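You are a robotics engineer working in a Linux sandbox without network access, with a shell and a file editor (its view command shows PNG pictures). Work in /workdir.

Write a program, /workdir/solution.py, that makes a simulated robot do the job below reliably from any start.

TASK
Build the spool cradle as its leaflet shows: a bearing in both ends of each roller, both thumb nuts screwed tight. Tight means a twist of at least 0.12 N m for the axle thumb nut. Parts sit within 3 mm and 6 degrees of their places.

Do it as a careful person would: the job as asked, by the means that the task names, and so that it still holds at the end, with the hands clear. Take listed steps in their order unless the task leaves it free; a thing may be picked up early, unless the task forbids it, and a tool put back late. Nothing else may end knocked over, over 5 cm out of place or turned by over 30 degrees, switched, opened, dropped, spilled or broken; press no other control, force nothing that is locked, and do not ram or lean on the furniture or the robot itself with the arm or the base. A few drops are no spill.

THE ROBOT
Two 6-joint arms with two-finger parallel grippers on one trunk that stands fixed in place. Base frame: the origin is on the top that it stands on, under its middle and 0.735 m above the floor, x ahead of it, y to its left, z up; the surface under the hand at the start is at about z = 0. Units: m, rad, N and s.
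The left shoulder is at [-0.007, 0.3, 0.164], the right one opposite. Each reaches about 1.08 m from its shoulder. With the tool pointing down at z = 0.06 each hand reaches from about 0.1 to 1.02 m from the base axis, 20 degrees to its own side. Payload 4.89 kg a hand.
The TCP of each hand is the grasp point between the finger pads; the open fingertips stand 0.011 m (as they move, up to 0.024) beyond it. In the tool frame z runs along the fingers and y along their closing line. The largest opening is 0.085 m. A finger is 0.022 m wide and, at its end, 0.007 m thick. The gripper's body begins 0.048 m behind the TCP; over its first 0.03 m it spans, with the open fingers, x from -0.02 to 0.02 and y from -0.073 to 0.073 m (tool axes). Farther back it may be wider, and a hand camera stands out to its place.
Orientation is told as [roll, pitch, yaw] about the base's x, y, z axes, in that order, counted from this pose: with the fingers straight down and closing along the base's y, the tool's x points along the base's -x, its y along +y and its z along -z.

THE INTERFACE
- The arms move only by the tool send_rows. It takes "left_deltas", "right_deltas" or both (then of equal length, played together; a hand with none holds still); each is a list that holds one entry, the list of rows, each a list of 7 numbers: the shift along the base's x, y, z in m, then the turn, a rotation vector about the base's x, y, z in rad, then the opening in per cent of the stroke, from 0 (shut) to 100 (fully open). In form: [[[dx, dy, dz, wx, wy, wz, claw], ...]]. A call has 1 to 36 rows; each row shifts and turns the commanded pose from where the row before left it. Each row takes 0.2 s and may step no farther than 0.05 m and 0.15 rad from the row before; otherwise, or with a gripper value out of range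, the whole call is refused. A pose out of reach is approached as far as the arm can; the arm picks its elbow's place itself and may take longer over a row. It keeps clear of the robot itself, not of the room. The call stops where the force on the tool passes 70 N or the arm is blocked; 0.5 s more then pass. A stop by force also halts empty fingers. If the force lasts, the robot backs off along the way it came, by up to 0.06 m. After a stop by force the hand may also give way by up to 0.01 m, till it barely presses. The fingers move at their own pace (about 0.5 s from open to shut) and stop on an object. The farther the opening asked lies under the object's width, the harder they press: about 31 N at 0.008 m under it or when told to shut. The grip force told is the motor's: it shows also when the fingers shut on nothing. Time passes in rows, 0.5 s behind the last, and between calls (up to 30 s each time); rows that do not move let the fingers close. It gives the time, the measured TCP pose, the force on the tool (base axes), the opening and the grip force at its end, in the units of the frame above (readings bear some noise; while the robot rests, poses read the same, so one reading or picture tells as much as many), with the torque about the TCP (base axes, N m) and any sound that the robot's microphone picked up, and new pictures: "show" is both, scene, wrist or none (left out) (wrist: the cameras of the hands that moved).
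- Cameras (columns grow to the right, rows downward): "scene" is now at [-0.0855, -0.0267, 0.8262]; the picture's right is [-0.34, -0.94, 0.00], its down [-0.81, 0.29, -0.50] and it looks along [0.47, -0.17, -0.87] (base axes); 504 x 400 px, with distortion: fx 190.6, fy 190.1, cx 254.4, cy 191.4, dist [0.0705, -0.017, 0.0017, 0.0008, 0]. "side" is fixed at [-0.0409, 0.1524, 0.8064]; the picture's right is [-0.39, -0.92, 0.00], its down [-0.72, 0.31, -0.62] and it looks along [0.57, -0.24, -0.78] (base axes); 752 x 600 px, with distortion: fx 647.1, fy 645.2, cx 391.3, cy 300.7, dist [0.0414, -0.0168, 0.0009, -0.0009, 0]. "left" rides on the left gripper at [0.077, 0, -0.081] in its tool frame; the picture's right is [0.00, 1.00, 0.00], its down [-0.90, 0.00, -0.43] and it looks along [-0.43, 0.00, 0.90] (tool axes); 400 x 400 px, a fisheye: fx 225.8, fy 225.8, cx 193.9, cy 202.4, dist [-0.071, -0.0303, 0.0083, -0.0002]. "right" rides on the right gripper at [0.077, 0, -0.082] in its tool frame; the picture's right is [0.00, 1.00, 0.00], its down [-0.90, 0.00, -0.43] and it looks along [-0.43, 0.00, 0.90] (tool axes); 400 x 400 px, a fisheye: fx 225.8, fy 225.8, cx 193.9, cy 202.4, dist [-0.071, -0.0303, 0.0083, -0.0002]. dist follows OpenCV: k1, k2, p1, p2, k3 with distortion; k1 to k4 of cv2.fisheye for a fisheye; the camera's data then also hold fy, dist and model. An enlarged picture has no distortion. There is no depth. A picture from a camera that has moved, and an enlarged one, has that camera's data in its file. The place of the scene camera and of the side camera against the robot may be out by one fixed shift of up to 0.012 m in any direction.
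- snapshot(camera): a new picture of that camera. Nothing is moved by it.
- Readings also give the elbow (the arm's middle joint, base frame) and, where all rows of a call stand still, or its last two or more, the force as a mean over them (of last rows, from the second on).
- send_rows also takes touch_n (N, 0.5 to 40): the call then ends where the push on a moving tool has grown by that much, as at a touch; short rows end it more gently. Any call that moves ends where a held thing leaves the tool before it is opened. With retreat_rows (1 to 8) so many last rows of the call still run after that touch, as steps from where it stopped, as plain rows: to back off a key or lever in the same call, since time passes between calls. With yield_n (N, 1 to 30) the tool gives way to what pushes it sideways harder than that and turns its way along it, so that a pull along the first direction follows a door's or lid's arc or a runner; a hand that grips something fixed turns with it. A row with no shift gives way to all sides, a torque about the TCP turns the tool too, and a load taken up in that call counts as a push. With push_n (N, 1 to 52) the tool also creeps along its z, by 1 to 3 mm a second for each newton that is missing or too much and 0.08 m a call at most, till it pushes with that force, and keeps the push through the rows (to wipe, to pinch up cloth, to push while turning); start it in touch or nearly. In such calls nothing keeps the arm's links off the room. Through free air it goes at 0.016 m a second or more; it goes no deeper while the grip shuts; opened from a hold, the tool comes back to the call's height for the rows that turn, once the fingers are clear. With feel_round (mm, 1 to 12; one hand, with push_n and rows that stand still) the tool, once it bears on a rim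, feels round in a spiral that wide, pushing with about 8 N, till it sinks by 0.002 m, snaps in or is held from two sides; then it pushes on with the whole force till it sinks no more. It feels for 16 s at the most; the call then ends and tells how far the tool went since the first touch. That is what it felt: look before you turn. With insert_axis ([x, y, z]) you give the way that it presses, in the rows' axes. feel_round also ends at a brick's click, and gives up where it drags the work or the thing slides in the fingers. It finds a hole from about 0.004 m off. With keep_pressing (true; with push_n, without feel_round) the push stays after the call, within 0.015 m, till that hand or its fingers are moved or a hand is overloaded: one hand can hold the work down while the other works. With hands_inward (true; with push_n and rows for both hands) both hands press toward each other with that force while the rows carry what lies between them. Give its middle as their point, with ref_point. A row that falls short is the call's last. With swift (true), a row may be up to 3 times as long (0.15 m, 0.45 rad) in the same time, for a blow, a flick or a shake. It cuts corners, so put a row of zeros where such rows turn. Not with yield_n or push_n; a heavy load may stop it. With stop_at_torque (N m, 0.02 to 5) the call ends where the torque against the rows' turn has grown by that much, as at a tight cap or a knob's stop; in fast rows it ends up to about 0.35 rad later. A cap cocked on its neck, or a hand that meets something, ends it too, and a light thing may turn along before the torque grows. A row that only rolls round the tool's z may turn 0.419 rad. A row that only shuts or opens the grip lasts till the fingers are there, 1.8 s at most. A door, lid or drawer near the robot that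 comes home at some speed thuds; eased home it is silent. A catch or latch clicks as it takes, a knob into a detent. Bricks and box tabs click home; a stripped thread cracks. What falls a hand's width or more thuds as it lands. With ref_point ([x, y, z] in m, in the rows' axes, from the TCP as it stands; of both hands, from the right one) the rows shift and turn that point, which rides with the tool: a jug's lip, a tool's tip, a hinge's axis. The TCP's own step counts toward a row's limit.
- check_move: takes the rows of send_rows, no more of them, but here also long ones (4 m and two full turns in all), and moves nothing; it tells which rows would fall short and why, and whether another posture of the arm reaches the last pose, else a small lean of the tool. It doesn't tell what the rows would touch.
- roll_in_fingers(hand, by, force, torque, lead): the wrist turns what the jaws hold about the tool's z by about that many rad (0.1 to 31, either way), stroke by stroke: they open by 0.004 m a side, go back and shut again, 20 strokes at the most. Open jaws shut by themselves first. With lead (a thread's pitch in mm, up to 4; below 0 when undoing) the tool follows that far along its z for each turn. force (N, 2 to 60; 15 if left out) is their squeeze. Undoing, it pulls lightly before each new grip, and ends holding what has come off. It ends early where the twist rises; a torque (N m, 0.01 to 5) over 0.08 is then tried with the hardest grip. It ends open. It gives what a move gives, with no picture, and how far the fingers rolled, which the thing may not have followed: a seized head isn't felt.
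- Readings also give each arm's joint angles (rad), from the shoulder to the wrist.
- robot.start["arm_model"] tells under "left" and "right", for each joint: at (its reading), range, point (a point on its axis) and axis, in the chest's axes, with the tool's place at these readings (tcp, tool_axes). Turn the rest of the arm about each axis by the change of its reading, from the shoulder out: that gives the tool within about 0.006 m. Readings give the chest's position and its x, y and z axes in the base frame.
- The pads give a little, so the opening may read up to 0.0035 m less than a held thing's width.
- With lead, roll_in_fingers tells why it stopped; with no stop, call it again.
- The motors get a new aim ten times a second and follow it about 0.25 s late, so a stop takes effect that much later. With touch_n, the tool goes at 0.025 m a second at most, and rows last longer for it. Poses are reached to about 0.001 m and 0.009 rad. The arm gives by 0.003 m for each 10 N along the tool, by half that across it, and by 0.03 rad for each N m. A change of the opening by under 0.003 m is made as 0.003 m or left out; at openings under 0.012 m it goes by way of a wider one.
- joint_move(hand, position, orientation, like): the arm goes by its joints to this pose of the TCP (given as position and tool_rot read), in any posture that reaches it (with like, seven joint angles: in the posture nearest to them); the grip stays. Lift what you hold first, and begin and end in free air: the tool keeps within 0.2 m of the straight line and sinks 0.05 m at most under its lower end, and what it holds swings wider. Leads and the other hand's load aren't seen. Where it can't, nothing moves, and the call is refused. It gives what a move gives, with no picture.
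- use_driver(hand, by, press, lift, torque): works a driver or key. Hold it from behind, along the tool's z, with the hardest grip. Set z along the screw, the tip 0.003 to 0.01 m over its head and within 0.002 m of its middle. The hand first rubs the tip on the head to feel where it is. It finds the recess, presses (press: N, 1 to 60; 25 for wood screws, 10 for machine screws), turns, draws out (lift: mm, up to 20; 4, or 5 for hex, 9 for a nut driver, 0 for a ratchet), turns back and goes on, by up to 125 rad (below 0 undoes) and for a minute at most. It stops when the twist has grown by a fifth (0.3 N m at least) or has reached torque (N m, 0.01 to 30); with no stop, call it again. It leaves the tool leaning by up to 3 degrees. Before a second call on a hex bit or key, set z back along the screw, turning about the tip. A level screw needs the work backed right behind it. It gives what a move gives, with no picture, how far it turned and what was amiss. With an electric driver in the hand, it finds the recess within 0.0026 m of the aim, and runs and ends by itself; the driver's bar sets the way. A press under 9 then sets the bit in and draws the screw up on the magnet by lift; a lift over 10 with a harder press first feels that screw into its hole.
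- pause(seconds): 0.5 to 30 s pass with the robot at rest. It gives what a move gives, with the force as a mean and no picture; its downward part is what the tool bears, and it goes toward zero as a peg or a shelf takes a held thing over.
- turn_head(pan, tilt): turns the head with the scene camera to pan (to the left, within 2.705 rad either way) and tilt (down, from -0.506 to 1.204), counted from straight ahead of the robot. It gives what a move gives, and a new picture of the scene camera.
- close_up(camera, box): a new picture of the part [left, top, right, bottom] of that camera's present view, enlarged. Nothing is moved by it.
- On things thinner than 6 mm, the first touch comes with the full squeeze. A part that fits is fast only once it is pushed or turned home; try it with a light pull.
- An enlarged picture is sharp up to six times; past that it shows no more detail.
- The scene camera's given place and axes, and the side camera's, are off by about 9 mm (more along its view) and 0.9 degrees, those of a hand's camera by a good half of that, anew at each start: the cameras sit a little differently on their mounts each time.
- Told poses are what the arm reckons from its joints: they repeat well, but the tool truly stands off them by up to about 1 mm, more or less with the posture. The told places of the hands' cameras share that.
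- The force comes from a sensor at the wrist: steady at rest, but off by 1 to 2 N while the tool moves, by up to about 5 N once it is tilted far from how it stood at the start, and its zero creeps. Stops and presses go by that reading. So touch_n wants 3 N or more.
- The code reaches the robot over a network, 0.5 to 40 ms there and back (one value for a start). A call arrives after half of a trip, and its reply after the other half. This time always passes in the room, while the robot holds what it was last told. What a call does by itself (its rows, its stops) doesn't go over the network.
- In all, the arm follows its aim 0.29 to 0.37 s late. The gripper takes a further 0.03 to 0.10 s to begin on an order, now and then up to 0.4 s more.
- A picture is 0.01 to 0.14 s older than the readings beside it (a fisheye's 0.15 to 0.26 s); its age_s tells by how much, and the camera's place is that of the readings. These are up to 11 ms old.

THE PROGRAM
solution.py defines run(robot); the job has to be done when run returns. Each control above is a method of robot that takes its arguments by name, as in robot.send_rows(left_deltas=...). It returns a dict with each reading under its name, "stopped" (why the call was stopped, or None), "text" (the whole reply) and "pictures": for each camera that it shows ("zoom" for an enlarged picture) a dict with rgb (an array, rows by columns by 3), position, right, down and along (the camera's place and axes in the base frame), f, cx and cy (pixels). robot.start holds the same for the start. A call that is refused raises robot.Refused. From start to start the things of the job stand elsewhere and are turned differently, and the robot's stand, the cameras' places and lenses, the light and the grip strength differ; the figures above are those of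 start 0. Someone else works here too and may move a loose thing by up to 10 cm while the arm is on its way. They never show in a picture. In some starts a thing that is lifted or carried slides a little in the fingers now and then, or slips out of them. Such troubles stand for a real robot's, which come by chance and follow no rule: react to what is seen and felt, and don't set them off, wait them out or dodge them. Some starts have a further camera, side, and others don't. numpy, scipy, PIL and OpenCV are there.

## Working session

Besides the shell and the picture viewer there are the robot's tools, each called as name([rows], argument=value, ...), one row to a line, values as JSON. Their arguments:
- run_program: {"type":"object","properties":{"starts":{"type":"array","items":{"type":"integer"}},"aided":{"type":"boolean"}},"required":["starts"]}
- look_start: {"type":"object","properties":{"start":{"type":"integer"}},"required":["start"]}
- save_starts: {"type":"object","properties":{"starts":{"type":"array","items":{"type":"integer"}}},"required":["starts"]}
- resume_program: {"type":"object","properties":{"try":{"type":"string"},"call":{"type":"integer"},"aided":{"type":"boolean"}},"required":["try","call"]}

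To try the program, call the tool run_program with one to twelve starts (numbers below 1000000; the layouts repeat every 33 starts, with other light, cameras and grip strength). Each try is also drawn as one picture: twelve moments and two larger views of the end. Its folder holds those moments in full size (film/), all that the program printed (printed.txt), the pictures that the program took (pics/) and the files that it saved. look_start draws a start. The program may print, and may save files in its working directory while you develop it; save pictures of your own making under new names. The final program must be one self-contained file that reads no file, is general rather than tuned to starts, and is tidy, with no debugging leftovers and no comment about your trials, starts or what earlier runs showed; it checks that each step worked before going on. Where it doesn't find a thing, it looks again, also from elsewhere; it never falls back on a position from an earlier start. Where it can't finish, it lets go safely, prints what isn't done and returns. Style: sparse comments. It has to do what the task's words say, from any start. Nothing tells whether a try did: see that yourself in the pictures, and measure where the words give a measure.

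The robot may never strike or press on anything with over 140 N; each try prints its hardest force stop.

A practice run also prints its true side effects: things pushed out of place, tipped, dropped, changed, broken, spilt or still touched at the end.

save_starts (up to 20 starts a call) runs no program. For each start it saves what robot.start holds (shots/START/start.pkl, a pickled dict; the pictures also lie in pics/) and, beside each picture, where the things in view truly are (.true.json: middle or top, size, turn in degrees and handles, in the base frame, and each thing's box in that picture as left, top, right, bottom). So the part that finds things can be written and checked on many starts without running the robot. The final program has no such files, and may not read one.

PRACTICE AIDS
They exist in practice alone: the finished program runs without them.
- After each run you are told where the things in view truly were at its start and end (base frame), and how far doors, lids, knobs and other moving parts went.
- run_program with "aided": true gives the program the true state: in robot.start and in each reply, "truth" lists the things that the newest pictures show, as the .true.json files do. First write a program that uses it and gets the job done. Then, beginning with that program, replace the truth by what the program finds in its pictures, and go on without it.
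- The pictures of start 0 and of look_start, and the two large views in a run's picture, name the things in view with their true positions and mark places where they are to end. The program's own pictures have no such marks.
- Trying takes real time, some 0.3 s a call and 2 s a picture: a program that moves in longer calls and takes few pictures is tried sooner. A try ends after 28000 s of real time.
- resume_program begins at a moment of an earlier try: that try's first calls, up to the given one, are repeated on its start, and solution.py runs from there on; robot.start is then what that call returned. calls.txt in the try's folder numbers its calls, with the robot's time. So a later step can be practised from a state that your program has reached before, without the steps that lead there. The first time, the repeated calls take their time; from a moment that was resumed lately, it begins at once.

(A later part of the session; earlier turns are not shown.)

```bash
cd /workdir && cat dev/p2_see.py dev/p3_kit.py
```

```text
# ---------------------------------------------------------------- measuring in pictures

GREY, ORANGE, GREEN, BRASS = np.array([[0.4, 0.4, 0.2], [1, -1, 0], [0, 1, -1], [1, 0, -1]], np.float32)

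# Where an edge shows, by how far its normal faces the eye.
ALL, NEAR, FAR, BEYOND, GRAZING = (-2, 2), (0.4, 2), (-2, -0.35), (-2, -0.001), (-0.066, 0.066)

# The tint falls along the normals, or goes either way at a glossy edge.
Edge = namedtuple("Edge", "points normals tint glossy side")
Fit = namedtuple("Fit", "pos rot support")


def ring(radius, z, tint, at=ZERO, glossy=False, side=ALL, hole=False):
    normals = heading(np.linspace(0, 2 * np.pi, 48, endpoint=False))
    return Edge(at + z * UP + radius * normals, -normals if hole else normals, tint, glossy, side)


def flanks(radius, low, high, tint, glossy=False):
    """The two sides of a cylinder's outline."""
    rings = [ring(radius, z, tint) for z in np.linspace(low, high, 20)]
    return Edge(np.vstack([one.points for one in rings]), np.vstack([one.normals for one in rings]), tint, glossy, GRAZING)


def plate(length, width, corner, z, tint):
    points, normals = [], []
    for k in range(4):
        half = np.array([length, width] if k % 2 == 0 else [width, length]) / 2 - corner
        side = np.linspace(-half[1], half[1], int(half[1] / 0.0015))
        angles = np.r_[0 * side, np.radians([15, 35, 55, 75])]
        centres = np.c_[half[0] + 0 * angles, np.r_[side, [half[1]] * 4], z + 0 * angles]
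        points.append(spin(k * np.pi / 2).apply(centres + corner * heading(angles)))
        normals.append(heading(angles + k * np.pi / 2))
    return Edge(np.vstack(points), np.vstack(normals), tint, False, BEYOND)


class View:
    """A picture of the hand's camera, placed by the TCP, the camera's told axes and the arm's bearing."""

    def __init__(self, picture, tcp, told, bearing, mount):
        self.picture, self.rgb = picture, picture["rgb"].astype(np.float32)
        self.tcp, self.told, self.bearing = tcp, told, bearing
        self.free = np.zeros(self.rgb.shape[:2], np.uint8)
        self.free[4:-4, 4:-4] = 1
        self.correct(mount)

    def correct(self, mount):
        """The mount holds the camera's place from the TCP, its turn off the told axes, and the arm's tilt."""
        turned = Rot.from_rotvec(spin(self.bearing).apply(flat(mount[6:]))) * self.told
        self.eye = self.tcp + turned.apply(mount[:3])
        self.axes = (turned * Rot.from_rotvec(mount[3:6])).as_matrix()

    def project(self, points):
        lens, ray = self.picture, (points - self.eye) @ self.axes
        if "dist" in lens:
            off = np.hypot(ray[..., 0], ray[..., 1]) + 1e-12
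            angle = np.arctan2(off, ray[..., 2])
            scale = angle * np.polyval([*lens["dist"][3::-1], 1], angle ** 2) / off
        else:
            scale = 1 / ray[..., 2]
        return ray[..., :2] * scale[..., None] * [lens["f"], lens.get("fy", lens["f"])] + [lens["cx"], lens["cy"]]

    def cover(self, corners):
        """Sets aside what a convex body hides."""
        cv2.fillConvexPoly(self.free, cv2.convexHull(self.project(corners).clip(-1e4, 1e4).astype(np.int32)), 0)

    def within(self, pixels):
        columns, rows = np.clip(pixels, 0, np.array(self.free.shape[::-1]) - 1).astype(int).T
        return self.free[rows, columns] > 0

    def sample(self, pixels):
        return cv2.remap(self.rgb, pixels.astype(np.float32), None, cv2.INTER_LINEAR, borderMode=cv2.BORDER_REPLICATE)

    def colours(self, points):
        return self.sample(self.project(points))

    def shown(self, edge, pos, rot, solids=()):
        """Which of an edge's points this view shows."""
        points = pos + rot.apply(edge.points)
        sight = self.eye - points
        own = rot.inv().apply(sight)
        facing = (own * edge.normals).sum(1) / np.linalg.norm(own[:, :2], axis=1)
        shown = self.within(self.project(points)) & (facing > edge.side[0]) & (facing < edge.side[1])
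        for centre, radius, top in solids:
            nearest = ((centre - points)[:, :2] * sight[:, :2]).sum(1) / (sight[:, :2] ** 2).sum(1)
            share = np.clip(nearest, 0, (top - points[:, 2]) / sight[:, 2])
            gap = np.linalg.norm((points + share[:, None] * sight - centre)[:, :2], axis=1)
            shown &= (gap > radius + 0.0005) | (points[:, 2] > top - 0.002)
        return shown

    def trace(self, edge, pos, rot, reach, solids=()):
        """Finds an edge near where it is expected: model points, pixels, directions, and the count looked for."""
        shown = self.shown(edge, pos, rot, solids)
        if shown.sum() < 5:
            return np.zeros((0, 3)), np.zeros((0, 2)), np.zeros((0, 2)), 0
        own, normals = edge.points[shown], edge.normals[shown]
        points = pos + rot.apply(own)
        pixels = self.project(points)
        along = self.project(points + 1e-4 * rot.apply(UP if edge.side == GRAZING else np.cross(UP, normals))) - pixels
        along /= np.linalg.norm(along, axis=1)[:, None]
        across = along[:, ::-1] * [1, -1]
        scale = ((self.project(points + 1e-4 * rot.apply(normals)) - pixels) * across).sum(1) / 1e-4
        across *= np.sign(scale)[:, None]
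        span = int(max(4, 2 * reach * np.median(abs(scale)))) + 7
        steps = np.arange(-span, span + 1) / 2
        profile = sum(self.sample((pixels + k * along)[:, None] + across[:, None] * steps[:, None])
                      for k in (-1, 0, 1)) @ edge.tint / 3
        slope = -gaussian_filter1d(profile, 2, axis=1, order=1)
        slope = abs(slope) if edge.glossy else slope
        best = slope[:, 7:-7].argmax(1) + 7
        before, peak, after = (slope[np.arange(len(best)), best + k] for k in (-1, 0, 1))
        offset = steps[best] + 0.25 * (before - after) / np.minimum(before - 2 * peak + after, -1e-6)
        found = (peak >= np.maximum(before, after)) & (peak > max(0.5, 0.3 * np.median(peak)))
        return own[found], (pixels + across * offset[:, None])[found], across[found], len(own)


def misses(view, traced, pos, rot):
    own, pixels, across, _ = traced
    return ((view.project(pos + own @ rot.as_matrix().T) - pixels) * across).sum(1)


def search(views, shape, pos, rot, shifts, span, solids=(), turns=(0,)):
    """Of these shifts and turns about the vertical, the pose at which a shape's edges show best."""
    score = np.zeros((len(turns), len(shifts)))
    for view, edge in product(views, shape):
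        shown = view.shown(edge, pos, rot, solids)
        for row, turn in zip(score, turns if shown.any() else ()):
            turned = spin(turn) * rot
            points = pos + turned.apply(edge.points[shown]) + shifts[:, None]
            out = span * turned.apply(edge.normals[shown])
            inner, outer = view.colours(points - out), view.colours(points + out)
            step = (inner - outer) @ edge.tint / ((inner + outer) @ GREY + 20)
            row += np.tanh(6 * (abs(step) if edge.glossy else step)).sum(1)
    turn, shift = np.unravel_index(score.argmax(), score.shape)
    return pos + shifts[shift], spin(turns[turn]) * rot


def grid(reach, step):
    ticks = np.arange(-reach, reach + step / 2, step)
    return np.array([[x, y, 0.0] for x in ticks for y in ticks])


def fit(views, shape, pos, rot, free, reaches=(0.001, 0.0005, 0.0004), solids=()):
    """Refines a pose; free holds, as rows, the shifts and turns (own axes) that it may make."""
    def posed(amounts):
        change = amounts @ free
        return pos + rot.apply(change[:3]), rot * Rot.from_rotvec(change[3:])

    def errors(amounts):
        pose = posed(amounts)
        return np.concatenate([misses(view, traced, *pose) for view, traced in seen])

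    for reach in reaches:
        seen = [(view, view.trace(edge, pos, rot, reach, solids)) for view in views for edge in shape]
        if sum(len(traced[0]) for _, traced in seen) < 12:
            return Fit(pos, rot, 0.0)
        best = least_squares(errors, np.zeros(len(free)), loss="cauchy", f_scale=max(0.5, 500 * reach), x_scale="jac")
        pos, rot = posed(best.x)
    close = max(1.0, 0.0002 * views[0].picture["f"] / np.linalg.norm(pos - views[0].eye))
    return Fit(pos, rot, (abs(best.fun) < close).sum() / sum(traced[3] for _, traced in seen))


SLIDING, LYING, STANDING, LOOSE = (np.eye(6)[rows] for rows in ([0, 1], [0, 1, 5], [0, 1, 2], [0, 1, 2, 3, 4]))


class Camera:
    """The camera on a hand."""

    def __init__(self, hand):
        self.hand, self.lens = hand, hand.robot.start["pictures"][hand.side]
        told = self.axes_of(self.lens)
        self.seat = hand.rot.inv() * told
        self.mount = np.r_[told.inv().apply(self.lens["position"] - hand.pos), np.zeros(5)]

    @staticmethod
    def axes_of(picture):
        return Rot.from_matrix(np.c_[picture["right"], picture["down"], picture["along"]])

    def view(self, picture, told=None):
        told = self.axes_of(picture) if told is None else told
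        return View(picture, self.hand.pos, told, -self.hand.joints[0], self.mount)

    def wide(self):
        return self.view(self.hand.robot.snapshot(camera=self.hand.side)["pictures"][self.hand.side])

    def look(self, points, margin):
        """An enlarged picture that holds these points."""
        rim = margin * heading(np.arange(8) * np.pi / 4)
        pixels = self.view(self.lens, self.hand.rot * self.seat).project(np.reshape(points, (-1, 1, 3)) + rim)
        size = np.array(self.lens["rgb"].shape[1::-1])
        low, high = np.clip(pixels.min((0, 1)), 0, size - 40), np.clip(pixels.max((0, 1)), 40, size)
        reply = self.hand.robot.close_up(camera=self.hand.side, box=[*map(float, low), *map(float, high)])
        return self.view(reply["pictures"]["zoom"])

    def calibrate(self, views, shape, pos, rot):
        """Finds the mount from several views of a shape on the table whose first edge is its outline."""
        def posed(values):
            for view in views:
                view.correct(self.mount + values[:8])
            return pos + flat(values[8:10]), rot * spin(values[10])

        def errors(values):
            pose = posed(values)
            return np.concatenate([misses(view, traced, *pose) for view, traced in seen] + [values * 20])

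        seen, values = [], np.zeros(11)
        for view in views:
            near, _ = search([view], shape[:1], pos, rot, grid(0.03, 0.002), 0.002)
            alone = fit([view], shape[:1], near, rot, np.eye(6)[[0, 1, 2, 5]], (0.005, 0.002, 0.001))
            seen.append((view, view.trace(shape[0], alone.pos, alone.rot, 0.001)))
        for softness, reach in ((3.0, 0.001), (1.0, 0.0008), (0.5, 0.0005), (0.4, 0.0005)):
            values = least_squares(errors, values, loss="cauchy", f_scale=softness, x_scale="jac").x
            pose = posed(values)
            seen = [(view, view.trace(edge, *pose, reach)) for view in views for edge in shape]
        support = min((abs(misses(view, traced, *pose)) < 1.5).sum() / max(traced[3], 1) for view, traced in seen[::len(shape)])
        if support > 0.5:
            self.mount = self.mount + values[:8]
        return Fit(*pose, support)


# ---------------------------------------------------------------- the kit

# A part's origin is the middle of its underside; hold is how far above that the fingertips take it.
Kind = namedtuple("Kind", "name width height hold shape")
Part = namedtuple("Part", "kind pos rot")

AXLES, AXLE_TOP = [mm(44, 10, 0), mm(-44, 10, 0)], 0.110
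SOCKETS, SOCKET_TOP = [mm(15, -15, 0), mm(-15, -15, 0)], 0.026
OUTLINE = plate(0.1323, 0.0563, 0.0086, 0.008, ORANGE)
CAPPED = OUTLINE._replace(points=OUTLINE.points + mm(0, 0, 91))

FRAME = Kind("frame", 0.056, 0.008, 0.0, [OUTLINE] + [ring(0.003, AXLE_TOP, GREY, at, glossy=True) for at in AXLES])
RACK = Kind("rack", 0.088, 0.005, 0.0, [plate(0.0883, 0.1423, 0.0067, 0.005, GREEN)])
BAR = Kind("brace bar", 0.012, 0.091, 0.057, [
    ring(0.00454, 0.091, GREY, glossy=True), ring(0.006, 0.0895, GREY, glossy=True, side=NEAR)])
BEARING = Kind("bearing", 0.022, 0.007, -0.001, [ring(0.00605, 0.00675, GREY), ring(0.00915, 0.00675, GREY, hole=True)])
ROLLER = Kind("roller", 0.038, 0.072, 0.058, [
    ring(0.019, 0.0715, GREY, glossy=True, side=FAR), ring(0.0185, 0.072, GREY, side=NEAR),
    ring(0.01113, 0.071, GREY, hole=True), ring(0.019, 0.0005, -GREY, side=NEAR)])
SPACER = Kind("spacer", 0.014, 0.008, 0.0015, [
    ring(0.007, 0.0075, GREY, glossy=True, side=FAR), ring(0.007, 0.0003, GREY, glossy=True, side=NEAR),
    ring(0.0042, 0.007, GREY, glossy=True, hole=True)])
CHEEK = Kind("cheek", 0.056, 0.008, 0.0015, [OUTLINE] + [ring(radius, 0.0068, ORANGE, at, side=BEYOND, hole=True)
                                                        for radius, spots in ((0.0042, AXLES), (0.0062, SOCKETS)) for at in spots])
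NUT = Kind("thumb nut", 0.029, 0.014, 0.004, [ring(0.00603, 0.014, BRASS)])

RACKED = [(BAR, mm(x, 50, 5)) for x in (21, -21)] + [(BEARING, mm(x, y, 11)) for y in (-7, -49) for x in (21, -21)]
STEPS = [(kind, at + z * UP) for kind, spots, z in (
    (BAR, SOCKETS, 0.008), (BEARING, AXLES, 0.011), (ROLLER, AXLES, 0.011), (BEARING, AXLES, 0.076),
    (SPACER, AXLES, 0.083), (CHEEK, [ZERO], 0.091), (NUT, AXLES, 0.099)) for at in spots]
LEAFLET_WIDTH, LEAFLET_SLOPE = 0.42, 0.7


def box(xs, ys, zs):
    return np.array([[x, y, z] for x in xs for y in ys for z in zs])


def bulk(kind):
    """Points around a part, in its own axes."""
    if kind in (FRAME, CHEEK, RACK):
        rim = kind.shape[0].points[::4] * [1, 1, 0]
    else:
        rim = kind.width / 2 * heading(np.arange(16) * np.pi / 8)
    tips = [at + AXLE_TOP * UP for at in AXLES] if kind is FRAME else []
    return np.vstack([rim, rim + kind.height * UP, *tips])


def solids_of(part):
    """Upright cylinders (centre, radius, top) that fill a part."""
    kind = part.kind
    if kind is RACK:
        spots = [(mm(x, y, 0), 0.024, 0.005) for x in (-22, 22) for y in (-49, -16, 16, 49)]
        spots += [(flat(at), 0.01, 0.02 if kind is BAR else 0.011) for kind, at in RACKED]
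    elif kind is FRAME or kind is CHEEK:
        spots = [(mm(x, y, 0), 0.015, 0.008) for x in np.linspace(-52, 52, 7) for y in (-14, 14)]
        if kind is FRAME:
            spots += [(at, 0.004, AXLE_TOP) for at in AXLES] + [(at, 0.0093, SOCKET_TOP) for at in SOCKETS]
    else:
        spots = [(ZERO, kind.width / 2, kind.height)]
    return [(part.pos + part.rot.apply(at), radius, part.pos[2] + top) for at, radius, top in spots]


# ---------------------------------------------------------------- finding the parts

class Plan:
    """The table as seen from above, at a pixel a millimetre; what stands tall is voted out among the views."""

    def __init__(self, views):
        self.views = views
        self.points = np.dstack(np.broadcast_arrays(*np.meshgrid(np.arange(90, 800), np.arange(-400, 190)), 7)) / 1000
        layers = self.layers(self.points)
        self.table = np.median(layers[::8, ::8], (0, 1, 2))
        self.rgb = np.median(layers, -2) / self.table
        self.grey = np.log(self.rgb @ GREY + 0.05)
        self.hull = np.log((layers[..., -2, :] / self.table) @ GREY + 0.05)
        self.open = np.ones(self.grey.shape, bool)

    def layers(self, points):
        """The colours that the four nearest views show at these points, sorted."""
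        colours = np.stack([view.colours(points) for view in self.views], -2)
        ranges = np.stack([np.linalg.norm(points - view.eye, axis=-1) for view in self.views], -1)
        ranges += colours.max(-1) < 6
        return np.sort(np.take_along_axis(colours, ranges.argsort(-1)[..., :4, None], -2), -2)

    @staticmethod
    def share(rgb, channel):
        """By how much one channel stands out from the other two."""
        return (rgb[..., channel] - np.delete(rgb, channel, -1).max(-1)) / (rgb.sum(-1) + 0.3)

    @staticmethod
    def around(image, inner, outer):
        radius = np.hypot(*np.mgrid[-30:31, -30:31])
        kernel = (radius >= inner) & (radius <= outer)
        return cv2.filter2D(image.astype(np.float32), -1, kernel / kernel.sum())

    def claim(self, centre, radius):
        self.open &= np.linalg.norm((self.points - centre)[..., :2], axis=-1) > radius

    def line(self, near, slant, length):
        """The clearest straight edge of this length that runs about along x: its middle and its turn."""
        best, found = 0.45, None
        colour = cv2.GaussianBlur(np.log(self.rgb + 0.05).astype(np.float32), (0, 0), 1.5)
        own = np.dstack(np.broadcast_arrays(*np.meshgrid(np.arange(-420, 420, 4), np.arange(-110, 110)), 0)) / 1000
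        for angle in np.radians(np.arange(-slant, slant + 0.1, 0.5)):
            points = near + own @ spin(angle).as_matrix().T
            pixels = ((points - self.points[0, 0])[..., :2] * 1000).astype(np.float32)
            turned = cv2.remap(colour, pixels, None, cv2.INTER_LINEAR, borderMode=cv2.BORDER_REPLICATE)
            step = np.tanh(abs(turned[4:] - turned[:-4]).max(-1) / 0.1)
            score = cv2.blur(step, (int(length / 0.004), 1), borderType=cv2.BORDER_CONSTANT)
            row, column = np.unravel_index(score.argmax(), score.shape)
            if score[row, column] > best:
                best, found = score[row, column], (points[row + 2, column], spin(angle))
        return found

    def bounds(self):
        """Sets aside what lies past the table's edge and on the leaflet; gives the leaflet's foot."""
        edge, foot = self.line(mm(450, 120, 0), 8, 0.6), self.line(mm(450, -310, 0), 35, LEAFLET_WIDTH)
        if edge:
            self.open &= ((self.points - edge[0]) @ edge[1].as_matrix())[..., 1] < 0.002
        if foot:
            own = (self.points - foot[0]) @ foot[1].as_matrix()
            self.open &= (own[..., 1] > 0.003) | (abs(own[..., 0]) > LEAFLET_WIDTH / 2 - own[..., 1])
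        return foot

    def slab(self, inside, outside, length, width):
        """The best place and turn for a rectangle that is filled with one mask and bordered by none of another."""
        inside, outside = (cv2.resize((mask * self.open).astype(np.float32), None, fx=0.5, fy=0.5,
                                      interpolation=cv2.INTER_AREA) for mask in (inside, outside))
        y, x = np.mgrid[-48:49, -48:49] * 0.002
        best, found = 0.6, None
        for angle in np.radians(np.arange(0, 180, 3)):
            out = np.maximum(abs(x * np.cos(angle) + y * np.sin(angle)) - length / 2,
                             abs(y * np.cos(angle) - x * np.sin(angle)) - width / 2)
            body, border = out < 0, (out > 0) & (out < 0.008)
            score = cv2.filter2D(inside, -1, body / body.sum()) - cv2.filter2D(outside, -1, border / border.sum())
            row, column = np.unravel_index(score.argmax(), score.shape)
            if score[row, column] > best:
                best, found = score[row, column], (flat(self.points[2 * row, 2 * column]), spin(angle))
        if found:
            own = abs((self.points - found[0]) @ found[1].as_matrix())
            self.open &= (own[..., 0] > length / 2 + 0.003) | (own[..., 1] > width / 2 + 0.003)
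        return found

    def way_round(self, place, spots, mark):
        """Of a plate's two turns, the one at which its spots are marked more; and how much they are."""
        mark = cv2.dilate(mark.astype(np.float32), np.ones((9, 9)))
        turns, marks = [place[1], place[1] * spin(np.pi)], []
        for turn in turns:
            pixels = np.round((place[0] + turn.apply(spots) - self.points[0, 0])[:, :2] * 1000).astype(int)
            marks.append(mark[tuple(np.clip(pixels[:, ::-1], 0, np.array(mark.shape) - 1).T)].mean())
        return max(marks), turns[int(np.argmax(marks))]

    def plates(self, count):
        """The frame and, where two plates are looked for, the cheek."""
        red = self.share(self.rgb, 0) > 0.15
        slabs = [self.slab(np.maximum(red, 0.5 * (self.grey < -0.5)), red, 0.132, 0.056) for _ in range(count)]
        slabs = [slab for slab in slabs if slab]
        glow = np.log(self.rgb[..., 0] + 0.2)
        holes = self.around(glow, 7, 10) - self.around(glow, 0, 3)
        found = []
        if len(slabs) == 2:
            slab = slabs.pop(int(np.argmax([self.way_round(slab, AXLES, holes)[0] for slab in slabs])))
            found.append(Part(CHEEK, slab[0], self.way_round(slab, AXLES + SOCKETS, holes)[1]))
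        return found + [Part(FRAME, slab[0], self.way_round(slab, SOCKETS, -self.around(glow, 0, 7))[1]) for slab in slabs]

    def rack(self):
        green = self.share(self.rgb, 1)
        slab = self.slab(green > 0.12, green > 0.12, 0.088, 0.142)
        spots = [at for kind, at in RACKED if kind is BEARING]
        return [Part(RACK, slab[0], self.way_round(slab, spots, -self.around(green, 0, 10))[1])] if slab else []

    def rounds(self):
        """The round parts that stand on the table, the clearest of each kind first."""
        around, grey, blue = self.around, self.grey, np.maximum(self.share(self.rgb, 2), 0)
        scores = [(NUT, 0.1, around(blue, 7, 13) - around(blue, 17, 22)),
                  (ROLLER, 0.4, around(self.hull, 22, 28) - np.maximum(around(self.hull, 0, 9), around(self.hull, 9, 18))),
                  (SPACER, 0.15, around(grey, 4, 6.5) - np.maximum(around(grey, 0, 2.5), around(grey, 9, 12))),
                  (BEARING, 0.15, np.minimum(around(grey, 13, 16), around(grey, 4, 5.5) + 0.1) - around(grey, 6.5, 9))]
        found = []
        for kind, least, score in scores:
            for _ in range(4):
                best = np.unravel_index(np.where(self.open, score, -1).argmax(), score.shape)
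                if score[best] < least:
                    break
                found.append(Part(kind, flat(self.points[best]), LEVEL))
                self.claim(self.points[best], kind.width / 2 + (0.025 if kind is ROLLER else 0.006))
        return found
```

resume_program(try="028_start6", call=301, aided=true)

```text
start 6: the program ran to its end; ended at 983 s after 194 calls; force stops 0; side effects: none; picture: runs/029_start6/film.png
truly, at the start (base frame, m): cradle frame middle [0.449, -0.193, 0.055], turned -101.0 degrees; sealed roller bearing middle [0.634, -0.094, 0.015], turned -167.0 degrees; sealed roller bearing middle [0.593, -0.103, 0.015], turned -167.0 degrees; sealed roller bearing middle [0.643, -0.135, 0.015], turned -167.0 degrees; sealed roller bearing middle [0.602, -0.144, 0.015], turned -167.0 degrees; flanged roller middle [0.233, -0.193, 0.036], turned -120.0 degrees; axle spacer middle [0.531, -0.217, 0.004], turned 3.0 degrees; brace bar middle [0.656, -0.189, 0.051], turned -167.0 degrees; flanged roller middle [0.172, -0.04, 0.036], turned -86.0 degrees; axle spacer middle [0.357, -0.085, 0.004], turned 80.0 degrees; brace bar middle [0.615, -0.199, 0.051], turned -167.0 degrees; cradle cheek middle [0.454, -0.04, 0.004], turned -140.0 degrees; axle thumb nut middle [0.253, 0.01, 0.007], turned 109.0 degrees; axle thumb nut middle [0.439, 0.071, 0.007], turned -126.0 degrees; spool cradle leaflet middle [0.545, -0.411, 0.133], turned -179.0 degrees; bearing rack middle [0.624, -0.146, 0.011], turned -167.0 degrees
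truly, at the end (base frame, m): cradle frame middle [0.448, -0.192, 0.055], turned -112.0 degrees; sealed roller bearing middle [0.473, -0.155, 0.08], turned 163.0 degrees; sealed roller bearing middle [0.441, -0.237, 0.079], turned -149.0 degrees; sealed roller bearing middle [0.473, -0.155, 0.015], turned 142.0 degrees; sealed roller bearing middle [0.441, -0.236, 0.015], turned -147.0 degrees; flanged roller middle [0.441, -0.236, 0.047], turned -102.0 degrees; axle spacer middle [0.474, -0.155, 0.087], turned 77.0 degrees; brace bar middle [0.439, -0.172, 0.054], turned 168.0 degrees; flanged roller middle [0.473, -0.155, 0.047], turned -68.0 degrees; axle spacer middle [0.441, -0.237, 0.087], turned 94.0 degrees; brace bar middle [0.428, -0.2, 0.054], turned -101.0 degrees; cradle cheek middle [0.448, -0.192, 0.095], turned -112.0 degrees; axle thumb nut middle [0.441, -0.236, 0.107], turned 94.0 degrees; axle thumb nut middle [0.473, -0.155, 0.107], turned 168.0 degrees; bearing rack middle [0.624, -0.146, 0.011], turned -167.0 degrees; spool cradle leaflet middle [0.545, -0.411, 0.133], turned -179.0 degrees
The spool cradle is built.
```

```bash
cd /workdir && ls runs | tail -5 && grep -n ">> mount\|!!\|END" runs/029_start6/log.txt | cut -c1-200; awk '/>> mount thumb/{c++} c==1' runs/029_start6/log.txt | grep -v "fit \|roomiest" | cut -c1-210 | head -90
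```

```text
028_start6
028_start7
028_start8
028_start9
029_start6
1:[301] >> mount thumb nut [44. 10. 99.]
66:[391] >> mount thumb nut [-44.  10.  99.]
139:[495] END frame[ 448 -192   55]/0 bearing[ 473 -155   80]/0 bearing[ 441 -237   79]/0 bearing[ 473 -155   15]/0 bearing[ 441 -236   15]/0 roller[ 441 -236   47]/0 spacer[ 474 -155   87]/1 bar[ 439
[301] >> mount thumb nut [44. 10. 99.]
[306]    lower 0.0040 5 [  0.    0.  -23.3] -> 0.0040 pos [253.1   9.8  27.3] aim [252.9  10.2  27.3] F [0.1 0.2 0.5] open 41.5 
[309]    settle [252.5  10.2   4. ] -> None pos [252.3  10.1  27.3] aim [252.5  10.2  27.3] F [0.2 0.  0.5] open 41.5 
[313]    see_frame -1.6157 0.1554 -> None (frame [ 453.1 -198.3    0. ] lean[0. 0.] yaw-100.8)
[315]    see_held -> None (thumb nut [  0.1   0.  -27.4] lean[ 0.  -1.3] yaw91.0) open 28.9
[316]    settle [ 454.6 -243.4  115. ] -1.6157 [23. -1. -0.] [  0.1   0.  -27.4] -> None pos [ 454.3 -243.7  142.4] aim [ 454.6 -244.   142.4] F [0.3 0.3 0.5] open 28.9 
[317]    lower 0.1030 5 [  0.1   0.  -27.4] -> 0.1068 pos [ 454.1 -243.5  134.2] aim [ 454.6 -244.   134.2] F [-0.4  0.7  0.6] open 28.9 stopped in row
[318]        m {'step': 0.004, 'rest': 2} pos [ 454.1 -243.6  134.2] aim [ 454.5 -243.8  132.4] F [-0.8  0.8  4.8] open 28.9  T [-30.  30.  40.] yaw -1.62
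[319]        m {'yaw': np.float64(-3.7111408411806), 'stop_at_torque': 0.08} pos [ 454.5 -243.4  133.6] aim [ 454.5 -243.8  132.4] F [0.3 1.3 2.7] open 28.6  T [-150.   40.   20.] yaw 2.56
[321]        m {'opening': 0.041, 'rest': 2} pos [ 453.9 -243.7  133.7] aim [ 454.5 -243.8  133.9] F [-0.1  0.4  0.1] open 41.5  T [-40.   0.  20.] yaw 2.56
[324]    settle [ 454.2 -243.1  105. ] -> None pos [ 453.8 -242.6  128.4] aim [ 454.2 -243.1  128.3] F [-0.1 -0.1  0.4] open 41.5 
[325]        m {'opening': 0.017, 'rest': 2} pos [ 453.7 -242.6  128.5] aim [ 454.2 -243.1  128.3] F [-0.7  0.1  0.6] open 29.2  T [-20.   0.  40.] yaw 1.77
[326]        m {'step': 0.004, 'rest': 2} pos [ 453.7 -242.7  128.5] aim [ 454.1 -242.9  126.5] F [-0.8  0.7  4.5] open 29.2  T [20. 40. 30.] yaw 1.77
[327]        m {'yaw': np.float64(-2.8130452953224), 'stop_at_torque': 0.08} pos [ 452.9 -242.3  127.6] aim [ 454.1 -242.9  126.5] F [-0.7  0.2  3. ] open 29.2  T [ 0. 50. 40.] yaw -2.82
[329]        m {'opening': 0.041, 'rest': 2} pos [ 453.5 -242.4  127.4] aim [ 454.1 -242.9  127.9] F [0.2 0.1 0.6] open 40.8  T [-10.  60.   0.] yaw -2.82
[334]    settle [ 454.2 -243.1  105. ] -> None pos [ 454.5 -242.6  127.7] aim [ 454.2 -243.1  128.3] F [0.1 0.3 0.4] open 40.8 
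[335]        m {'opening': 0.017, 'rest': 2} pos [ 454.4 -243.1  128. ] aim [ 454.2 -243.1  128.3] F [-0.2  0.2  0.5] open 28.9  T [-60. -30. -10.] yaw 1.78
[336]        m {'step': 0.004, 'rest': 2} pos [ 454.4 -243.2  128. ] aim [ 454.1 -242.9  126.5] F [-0.5  1.1  4.7] open 28.9  T [-50.  40.   0.] yaw 1.78
[337]        m {'yaw': np.float64(-2.8130452953224), 'stop_at_torque': 0.08} pos [ 454.4 -243.2  127.1] aim [ 454.1 -242.9  126.5] F [ 0.8 -0.5  3.4] open 28.9  T [ 60. 100.  30.] yaw -2.82
[339]        m {'opening': 0.041, 'rest': 2} pos [ 454.4 -243.2  127.1] aim [ 454.1 -242.9  127.4] F [0.4 0.  0.2] open 41.5  T [ 10. 100.  10.] yaw -2.82
[341]    settle [ 454.2 -243.1  105. ] -> None pos [ 454.7 -243.   128.3] aim [ 454.2 -243.1  128.3] F [0.  0.4 0.3] open 41.5 
[342]        m {'opening': 0.017, 'rest': 2} pos [ 454.7 -243.   128.5] aim [ 454.2 -243.1  128.3] F [0.6 0.4 0.5] open 28.6  T [-70.  80.  10.] yaw 1.78
[343]        m {'step': 0.004, 'rest': 2} pos [ 454.6 -243.   128.4] aim [ 453.7 -242.3  121.9] F [ 1.8 -1.3 11.9] open 28.6  T [-10. 160.  20.] yaw 1.78
[344]        m {'yaw': np.float64(-2.8130452953224), 'stop_at_torque': 0.08} pos [ 454.3 -243.1  127.2] aim [ 453.7 -242.3  121.9] F [-0.5 -2.  10.2] open 28.6  T [120. 150.  20.] yaw -2.82
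[346]        m {'opening': 0.041, 'rest': 2} pos [ 454.  -242.2  127. ] aim [ 453.7 -242.3  127.5] F [0.5 0.1 0.1] open 41.1  T [  0. 120.   0.] yaw -2.82
[348]    settle [ 454.2 -243.1  105. ] -> None pos [ 454.3 -243.1  127.9] aim [ 454.2 -243.1  128.3] F [0.2 0.2 0. ] open 41.1 
[349]        m {'opening': 0.017, 'rest': 2} pos [ 454.3 -243.1  128.1] aim [ 454.2 -243.1  128.3] F [0.2 0.4 0.7] open 28.9  T [-40.  90.  30.] yaw 1.78
[350]        m {'step': 0.004, 'rest': 2} pos [ 454.3 -243.   128. ] aim [ 453.7 -242.3  121.9] F [-0.9 -0.8 11.8] open 28.9  T [ 20. 170.  50.] yaw 1.78
[351]        m {'yaw': np.float64(-2.8130452953224), 'stop_at_torque': 0.08} pos [ 455.  -242.7  127.2] aim [ 453.7 -242.3  121.9] F [ 1.6  0.9 10.4] open 28.9  T [ 80. 120.  40.] yaw -2.82
[353]        m {'opening': 0.041, 'rest': 2} pos [ 454.1 -242.8  127.1] aim [ 453.7 -242.3  127.5] F [0.6 0.  0.5] open 41.5  T [ 10. 130.  10.] yaw -2.83
[355]    settle [ 454.2 -243.1  105. ] -> None pos [ 454.1 -242.8  128. ] aim [ 454.2 -243.1  128.3] F [0.5 0.1 0.4] open 41.5 
[356]        m {'opening': 0.017, 'rest': 2} pos [ 454.1 -242.8  128.1] aim [ 454.2 -243.1  128.3] F [0.4 0.  0.7] open 29.2  T [-20.  80. -10.] yaw 1.78
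[357]        m {'step': 0.004, 'rest': 2} pos [ 454.2 -242.8  128. ] aim [ 453.7 -242.3  121.9] F [-1.1 -1.  12.1] open 29.2  T [30. 70.  0.] yaw 1.78
[358]        m {'yaw': np.float64(-2.8130452953224), 'stop_at_torque': 0.08} pos [ 454.3 -242.6  126.5] aim [ 453.7 -242.3  121.9] F [ 1.1 -1.9  9.7] open 29.2  T [100. 110.  20.] yaw -2.82
[360]        m {'opening': 0.041, 'rest': 2} pos [ 454.3 -242.6  126.5] aim [ 453.7 -242.3  126.8] F [-0.1  0.   0.3] open 40.8  T [-20.  40. -10.] yaw -2.82
[362]    settle [ 454.2 -243.1  105. ] -> None pos [ 454.1 -243.   128.3] aim [ 454.2 -243.1  128.3] F [ 0.2 -0.1  0.4] open 40.8 
[363]        m {'opening': 0.017, 'rest': 2} pos [ 454.  -243.1  128.5] aim [ 454.2 -243.1  128.3] F [0.2 0.1 0.8] open 29.2  T [-20.  70.  10.] yaw 1.78
[364]        m {'step': 0.004, 'rest': 2} pos [ 454.1 -243.   128.4] aim [ 453.7 -242.3  121.9] F [-1.1 -1.  12. ] open 29.2  T [ 30. 120.  10.] yaw 1.78
[365]        m {'yaw': np.float64(-2.8130452953224), 'stop_at_torque': 0.08} pos [ 454.5 -242.9  127. ] aim [ 453.7 -242.3  121.9] F [ 1.7 -1.7  9.2] open 29.2  T [ 90. 140.  10.] yaw -2.82
[367]        m {'opening': 0.041, 'rest': 2} pos [ 453.8 -242.1  127.2] aim [ 453.7 -242.3  127.3] F [ 0.2  0.1 -0.1] open 41.1  T [  0.  60. -20.] yaw -2.82
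[369]    settle [ 454.2 -243.1  105. ] -> None pos [ 454.6 -243.4  128.5] aim [ 454.2 -243.1  128.3] F [0.2 0.1 0.3] open 41.1 
[370]        m {'opening': 0.017, 'rest': 2} pos [ 454.6 -243.4  128.6] aim [ 454.2 -243.1  128.3] F [ 0.4 -0.1  0.5] open 28.9  T [ 20.  60. -10.] yaw 1.78
[371]        m {'step': 0.004, 'rest': 2} pos [ 454.5 -243.3  128.6] aim [ 453.7 -242.3  121.9] F [ 1.3 -1.4 12. ] open 28.9  T [  0.  80. -30.] yaw 1.78
[372]        m {'yaw': np.float64(-2.8130452953224), 'stop_at_torque': 0.08} pos [ 455.  -242.7  127.1] aim [ 453.7 -242.3  121.9] F [ 2.2 -2.5  9.8] open 28.6  T [100. 170.  20.] yaw -2.82
[374]        m {'opening': 0.041, 'rest': 2} pos [ 454.1 -241.7  127.1] aim [ 453.7 -242.3  127.4] F [0.5 0.1 0.3] open 41.5  T [  0. 100.   0.] yaw -2.82
[376]    settle [ 454.2 -243.1  105. ] -> None pos [ 454.3 -242.9  128. ] aim [ 454.2 -243.1  128.3] F [0.7 0.5 0.5] open 41.5 
[377]        m {'opening': 0.017, 'rest': 2} pos [ 454.3 -242.9  128.2] aim [ 454.2 -243.1  128.3] F [0.8 0.2 0.8] open 28.9  T [-20.  90.   0.] yaw 1.77
[378]        m {'step': 0.004, 'rest': 2} pos [ 454.4 -242.9  128.1] aim [ 453.7 -242.3  121.9] F [-0.6 -0.6 12. ] open 28.9  T [  0. 180.  20.] yaw 1.77
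[379]      @ send_rows {'stop_at_torque': 0.08} ['stopped in row 27 (left hand): the torque grew by the amount asked; the commanded pose is now the measured one'] [0.4546, -0.2428, 0.1271] [0.6, 0.0, 0.8] [0.02
[379]        m {'yaw': np.float64(-2.8130452953224), 'stop_at_torque': 0.08} pos [ 454.6 -242.8  127.1] aim [ 454.6 -242.8  127.1] F [0.6 0.  0.8] open 28.9 stopped in row T [ 20. 100. -50.] yaw -1.44
[380]        m {'step': 0.004, 'rest': 2} pos [ 454.3 -242.4  126. ] aim [ 453.6 -241.   113.5] F [ 0.  -2.1 23.7] open 28.9  T [ 10. 170. 170.] yaw -1.43
[381]        m {'yaw': np.float64(-1.4899684996587494), 'rest': 2} pos [ 454.4 -242.1  124.3] aim [ 453.6 -241.   113.5] F [ 0.4 -2.1 20.3] open 28.9  T [-70. 180. 170.] yaw -1.48
[382]        m {'yaw': np.float64(-1.5399684996587495), 'rest': 2} pos [ 454.3 -242.1  124. ] aim [ 453.6 -241.   113.5] F [ 0.3 -2.7 20.9] open 28.9  T [-30. 190. 200.] yaw -1.53
[383]        m {'yaw': np.float64(-1.5899684996587495), 'rest': 2} pos [ 454.3 -242.   124. ] aim [ 453.6 -241.   113.5] F [ 0.9 -2.9 18.9] open 28.9  T [-70.  90. 220.] yaw -1.58
[384]        m {'yaw': np.float64(-1.6399684996587494), 'rest': 2} pos [ 454.3 -241.9  123.9] aim [ 453.6 -241.   113.5] F [ 0.5 -3.  18.7] open 28.9  T [-70.  20. 200.] yaw -1.63
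[385]        m {'yaw': np.float64(-1.6899684996587496), 'rest': 2} pos [ 454.5 -242.   123.8] aim [ 453.6 -241.   113.5] F [ 0.6 -2.7 19. ] open 28.9  T [-120.   80.  280.] yaw -1.68
[387]        m {'opening': 0.041, 'rest': 2} pos [ 453.  -240.2  123.7] aim [ 453.6 -241.   124.1] F [0.5 0.1 0.3] open 41.1  T [-10. 130.   0.] yaw -1.69
[390]    lower 0.1100 4 [  0.    0.  -23.7] -> 0.1142 pos [ 453.1 -240.1  137.9] aim [ 453.6 -241.   137.9] F [0.5 0.1 0.9] open 16.3 stopped in row
```

```bash
cd /workdir && awk '/>> mount thumb/{c++} c==2' runs/029_start6/log.txt | grep -v "fit \|roomiest\|'opening'\|settle" | cut -c1-200 | tail -32
```

```text
[416]        m {'yaw': np.float64(-3.6088432087851956), 'stop_at_torque': 0.08} pos [ 474.1 -156.7  133.7] aim [ 473.6 -156.6  133.8] F [ 0.9  0.2 -2.2] open 28.9  T [ 40. 100.  10.] yaw 2.68
[423]        m {'step': 0.004, 'rest': 2} pos [ 475.4 -156.8  129.2] aim [ 474.6 -156.4  126.5] F [0.  0.8 4.7] open 29.2  T [  0. 120.  10.] yaw 1.89
[424]        m {'yaw': np.float64(-2.7109624219777233), 'stop_at_torque': 0.08} pos [ 476.  -156.5  128.2] aim [ 474.6 -156.4  126.5] F [0.5 0.3 3. ] open 29.2  T [  0. 150.  10.] yaw -2.70
[431]        m {'step': 0.004, 'rest': 2} pos [ 474.7 -156.4  129.2] aim [ 474.5 -156.4  126.5] F [0.1 0.9 4.4] open 28.9  T [ 20. 160. -20.] yaw 1.89
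[432]        m {'yaw': np.float64(-2.71096196187328), 'stop_at_torque': 0.08} pos [ 475.  -156.8  128.3] aim [ 474.5 -156.4  126.5] F [1.6 0.1 2.9] open 28.9  T [-10.  90.  30.] yaw -2.70
[438]        m {'step': 0.004, 'rest': 2} pos [ 475.2 -156.7  129.2] aim [ 474.5 -156.4  126.5] F [-0.1  1.5  4.7] open 28.6  T [-80. 140. -30.] yaw 1.90
[439]        m {'yaw': np.float64(-2.7109622677511664), 'stop_at_torque': 0.08} pos [ 475.3 -156.5  128.2] aim [ 474.5 -156.4  126.5] F [0.3 0.7 3.4] open 28.6  T [10. 90. 10.] yaw -2.71
[445]        m {'step': 0.004, 'rest': 2} pos [ 474.9 -156.8  128.9] aim [ 474.5 -156.4  126.5] F [0.  0.9 4.7] open 29.2  T [ 40. 130. -10.] yaw 1.90
[446]        m {'yaw': np.float64(-2.7109622677511664), 'stop_at_torque': 0.08} pos [ 475.  -156.8  127.9] aim [ 474.5 -156.4  126.5] F [-0.3  0.2  3.3] open 29.2  T [10. 50. 40.] yaw -2.71
[452]        m {'step': 0.004, 'rest': 2} pos [ 475.2 -156.7  128.6] aim [ 474.1 -155.8  121.9] F [ 0.9 -0.7 11.5] open 29.2  T [ 20. 140.   0.] yaw 1.89
[453]        m {'yaw': np.float64(-2.7109622677511664), 'stop_at_torque': 0.08} pos [ 475.9 -156.2  127. ] aim [ 474.1 -155.8  121.9] F [ 1.1  1.6 10. ] open 29.2  T [ 20. 160.  20.] yaw -2.70
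[459]        m {'step': 0.004, 'rest': 2} pos [ 475.  -156.6  128.6] aim [ 474.1 -155.8  121.9] F [ 1.4 -0.3 12.1] open 29.2  T [-40. 250. -10.] yaw 1.89
[460]        m {'yaw': np.float64(-2.7109622677511664), 'stop_at_torque': 0.08} pos [ 475.6 -156.6  126.6] aim [ 474.1 -155.8  121.9] F [1.2 1.9 8.2] open 28.6  T [-40.  50.   0.] yaw -2.70
[466]        m {'step': 0.004, 'rest': 2} pos [ 474.8 -156.5  128.3] aim [ 474.1 -155.8  121.9] F [-1.3  2.8 12.7] open 28.9  T [ 10. 200.  20.] yaw 1.89
[467]        m {'yaw': np.float64(-2.7109622677511664), 'stop_at_torque': 0.08} pos [ 475.7 -156.1  127.4] aim [ 474.1 -155.8  121.9] F [ 1.5  1.6 10.1] open 28.9  T [50. 90. 20.] yaw -2.71
[473]        m {'step': 0.004, 'rest': 2} pos [ 474.8 -156.4  128.5] aim [ 474.1 -155.8  121.9] F [-1.2  2.4 12.7] open 29.2  T [100. 240.   0.] yaw 1.89
[474]      @ send_rows {'stop_at_torque': 0.08} ['stopped in row 35 (left hand): the torque grew by the amount asked; the commanded pose is now the measured one'] [0.4752, -0.1565, 0.1278] [0.0, -0.2,
[474]        m {'yaw': np.float64(-2.7109622677511664), 'stop_at_torque': 0.08} pos [ 475.2 -156.5  127.8] aim [ 475.2 -156.5  127.8] F [ 0.  -0.2  1.2] open 29.2 stopped in row T [-20.  90. -70.] yaw
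[475]        m {'step': 0.004, 'rest': 2} pos [ 475.3 -156.   126.4] aim [ 474.  -154.9  114.5] F [-0.9 -1.4 23.3] open 29.2  T [-50. 180.  90.] yaw -2.29
[476]        m {'yaw': np.float64(-2.343012500052083), 'rest': 2} pos [ 475.4 -155.9  123.9] aim [ 474.  -154.9  114.5] F [-0.4  0.4 20.3] open 29.2  T [ 10. 220. 170.] yaw -2.34
[477]        m {'yaw': np.float64(-2.3930125000520834), 'rest': 2} pos [ 475.4 -155.8  123.7] aim [ 474.  -154.9  114.5] F [-0.6 -2.3 19.5] open 29.2  T [  0. 180. 150.] yaw -2.38
[478]        m {'yaw': np.float64(-2.4430125000520833), 'rest': 2} pos [ 475.3 -155.8  123.7] aim [ 474.  -154.9  114.5] F [ 2.2 -0.4 17.2] open 29.2  T [-80. 140. 190.] yaw -2.43
[479]        m {'yaw': np.float64(-2.4930125000520835), 'rest': 2} pos [ 475.4 -155.8  123.5] aim [ 474.  -154.9  114.5] F [-0.4  0.2 18.2] open 29.2  T [-20. 170.  90.] yaw -2.49
[480]        m {'yaw': np.float64(-2.5430125000520833), 'rest': 2} pos [ 475.3 -155.9  123.4] aim [ 474.  -154.9  114.5] F [ 2.2 -0.5 17.6] open 29.2  T [-30. 120. 180.] yaw -2.54
[481]        m {'yaw': np.float64(-2.593012500052083), 'rest': 2} pos [ 475.3 -155.9  123.2] aim [ 474.  -154.9  114.5] F [-0.5  0.2 17.8] open 29.2  T [-10. 190. 250.] yaw -2.58
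[482]        m {'yaw': np.float64(-2.6430125000520834), 'rest': 2} pos [ 475.4 -156.   122.5] aim [ 474.  -154.9  114.5] F [-0.3 -0.1 16.1] open 29.2  T [ 30.  60. 140.] yaw -2.63
[483]        m {'yaw': np.float64(-2.6930125000520833), 'rest': 2} pos [ 475.1 -155.7  122.4] aim [ 474.  -154.9  114.5] F [-0.1  0.2 16.4] open 29.2  T [-100.  220.  200.] yaw -2.68
[484]        m {'yaw': np.float64(-2.7430125000520835), 'rest': 2} pos [ 474.9 -155.2  122.6] aim [ 474.  -154.9  114.5] F [-0.4  0.4 16.2] open 29.2  T [-60. 180. 240.] yaw -2.73
[485]        m {'yaw': np.float64(-2.7930125000520833), 'rest': 2} pos [ 474.8 -154.7  122.6] aim [ 474.  -154.9  114.5] F [-0.8  0.8 16.6] open 29.2  T [ 50. 110. 210.] yaw -2.78
[486]        m {'yaw': np.float64(-2.843012500052083), 'rest': 2} pos [ 474.7 -155.2  122.5] aim [ 474.  -154.9  114.5] F [-0.3  1.2 16.4] open 29.2  T [ 90. 190. 260.] yaw -2.83
[491]    lower 0.1100 4 [  0.    0.  -23.7] -> 0.1141 pos [ 474.  -154.2  137.8] aim [ 474.  -154.9  137.8] F [0.7 0.6 1.6] open 16.0 stopped in row
[495] END frame[ 448 -192   55]/0 bearing[ 473 -155   80]/0 bearing[ 441 -237   79]/0 bearing[ 473 -155   15]/0 bearing[ 441 -236   15]/0 roller[ 441 -236   47]/0 spacer[ 474 -155   87]/1 bar[ 439 -17
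```

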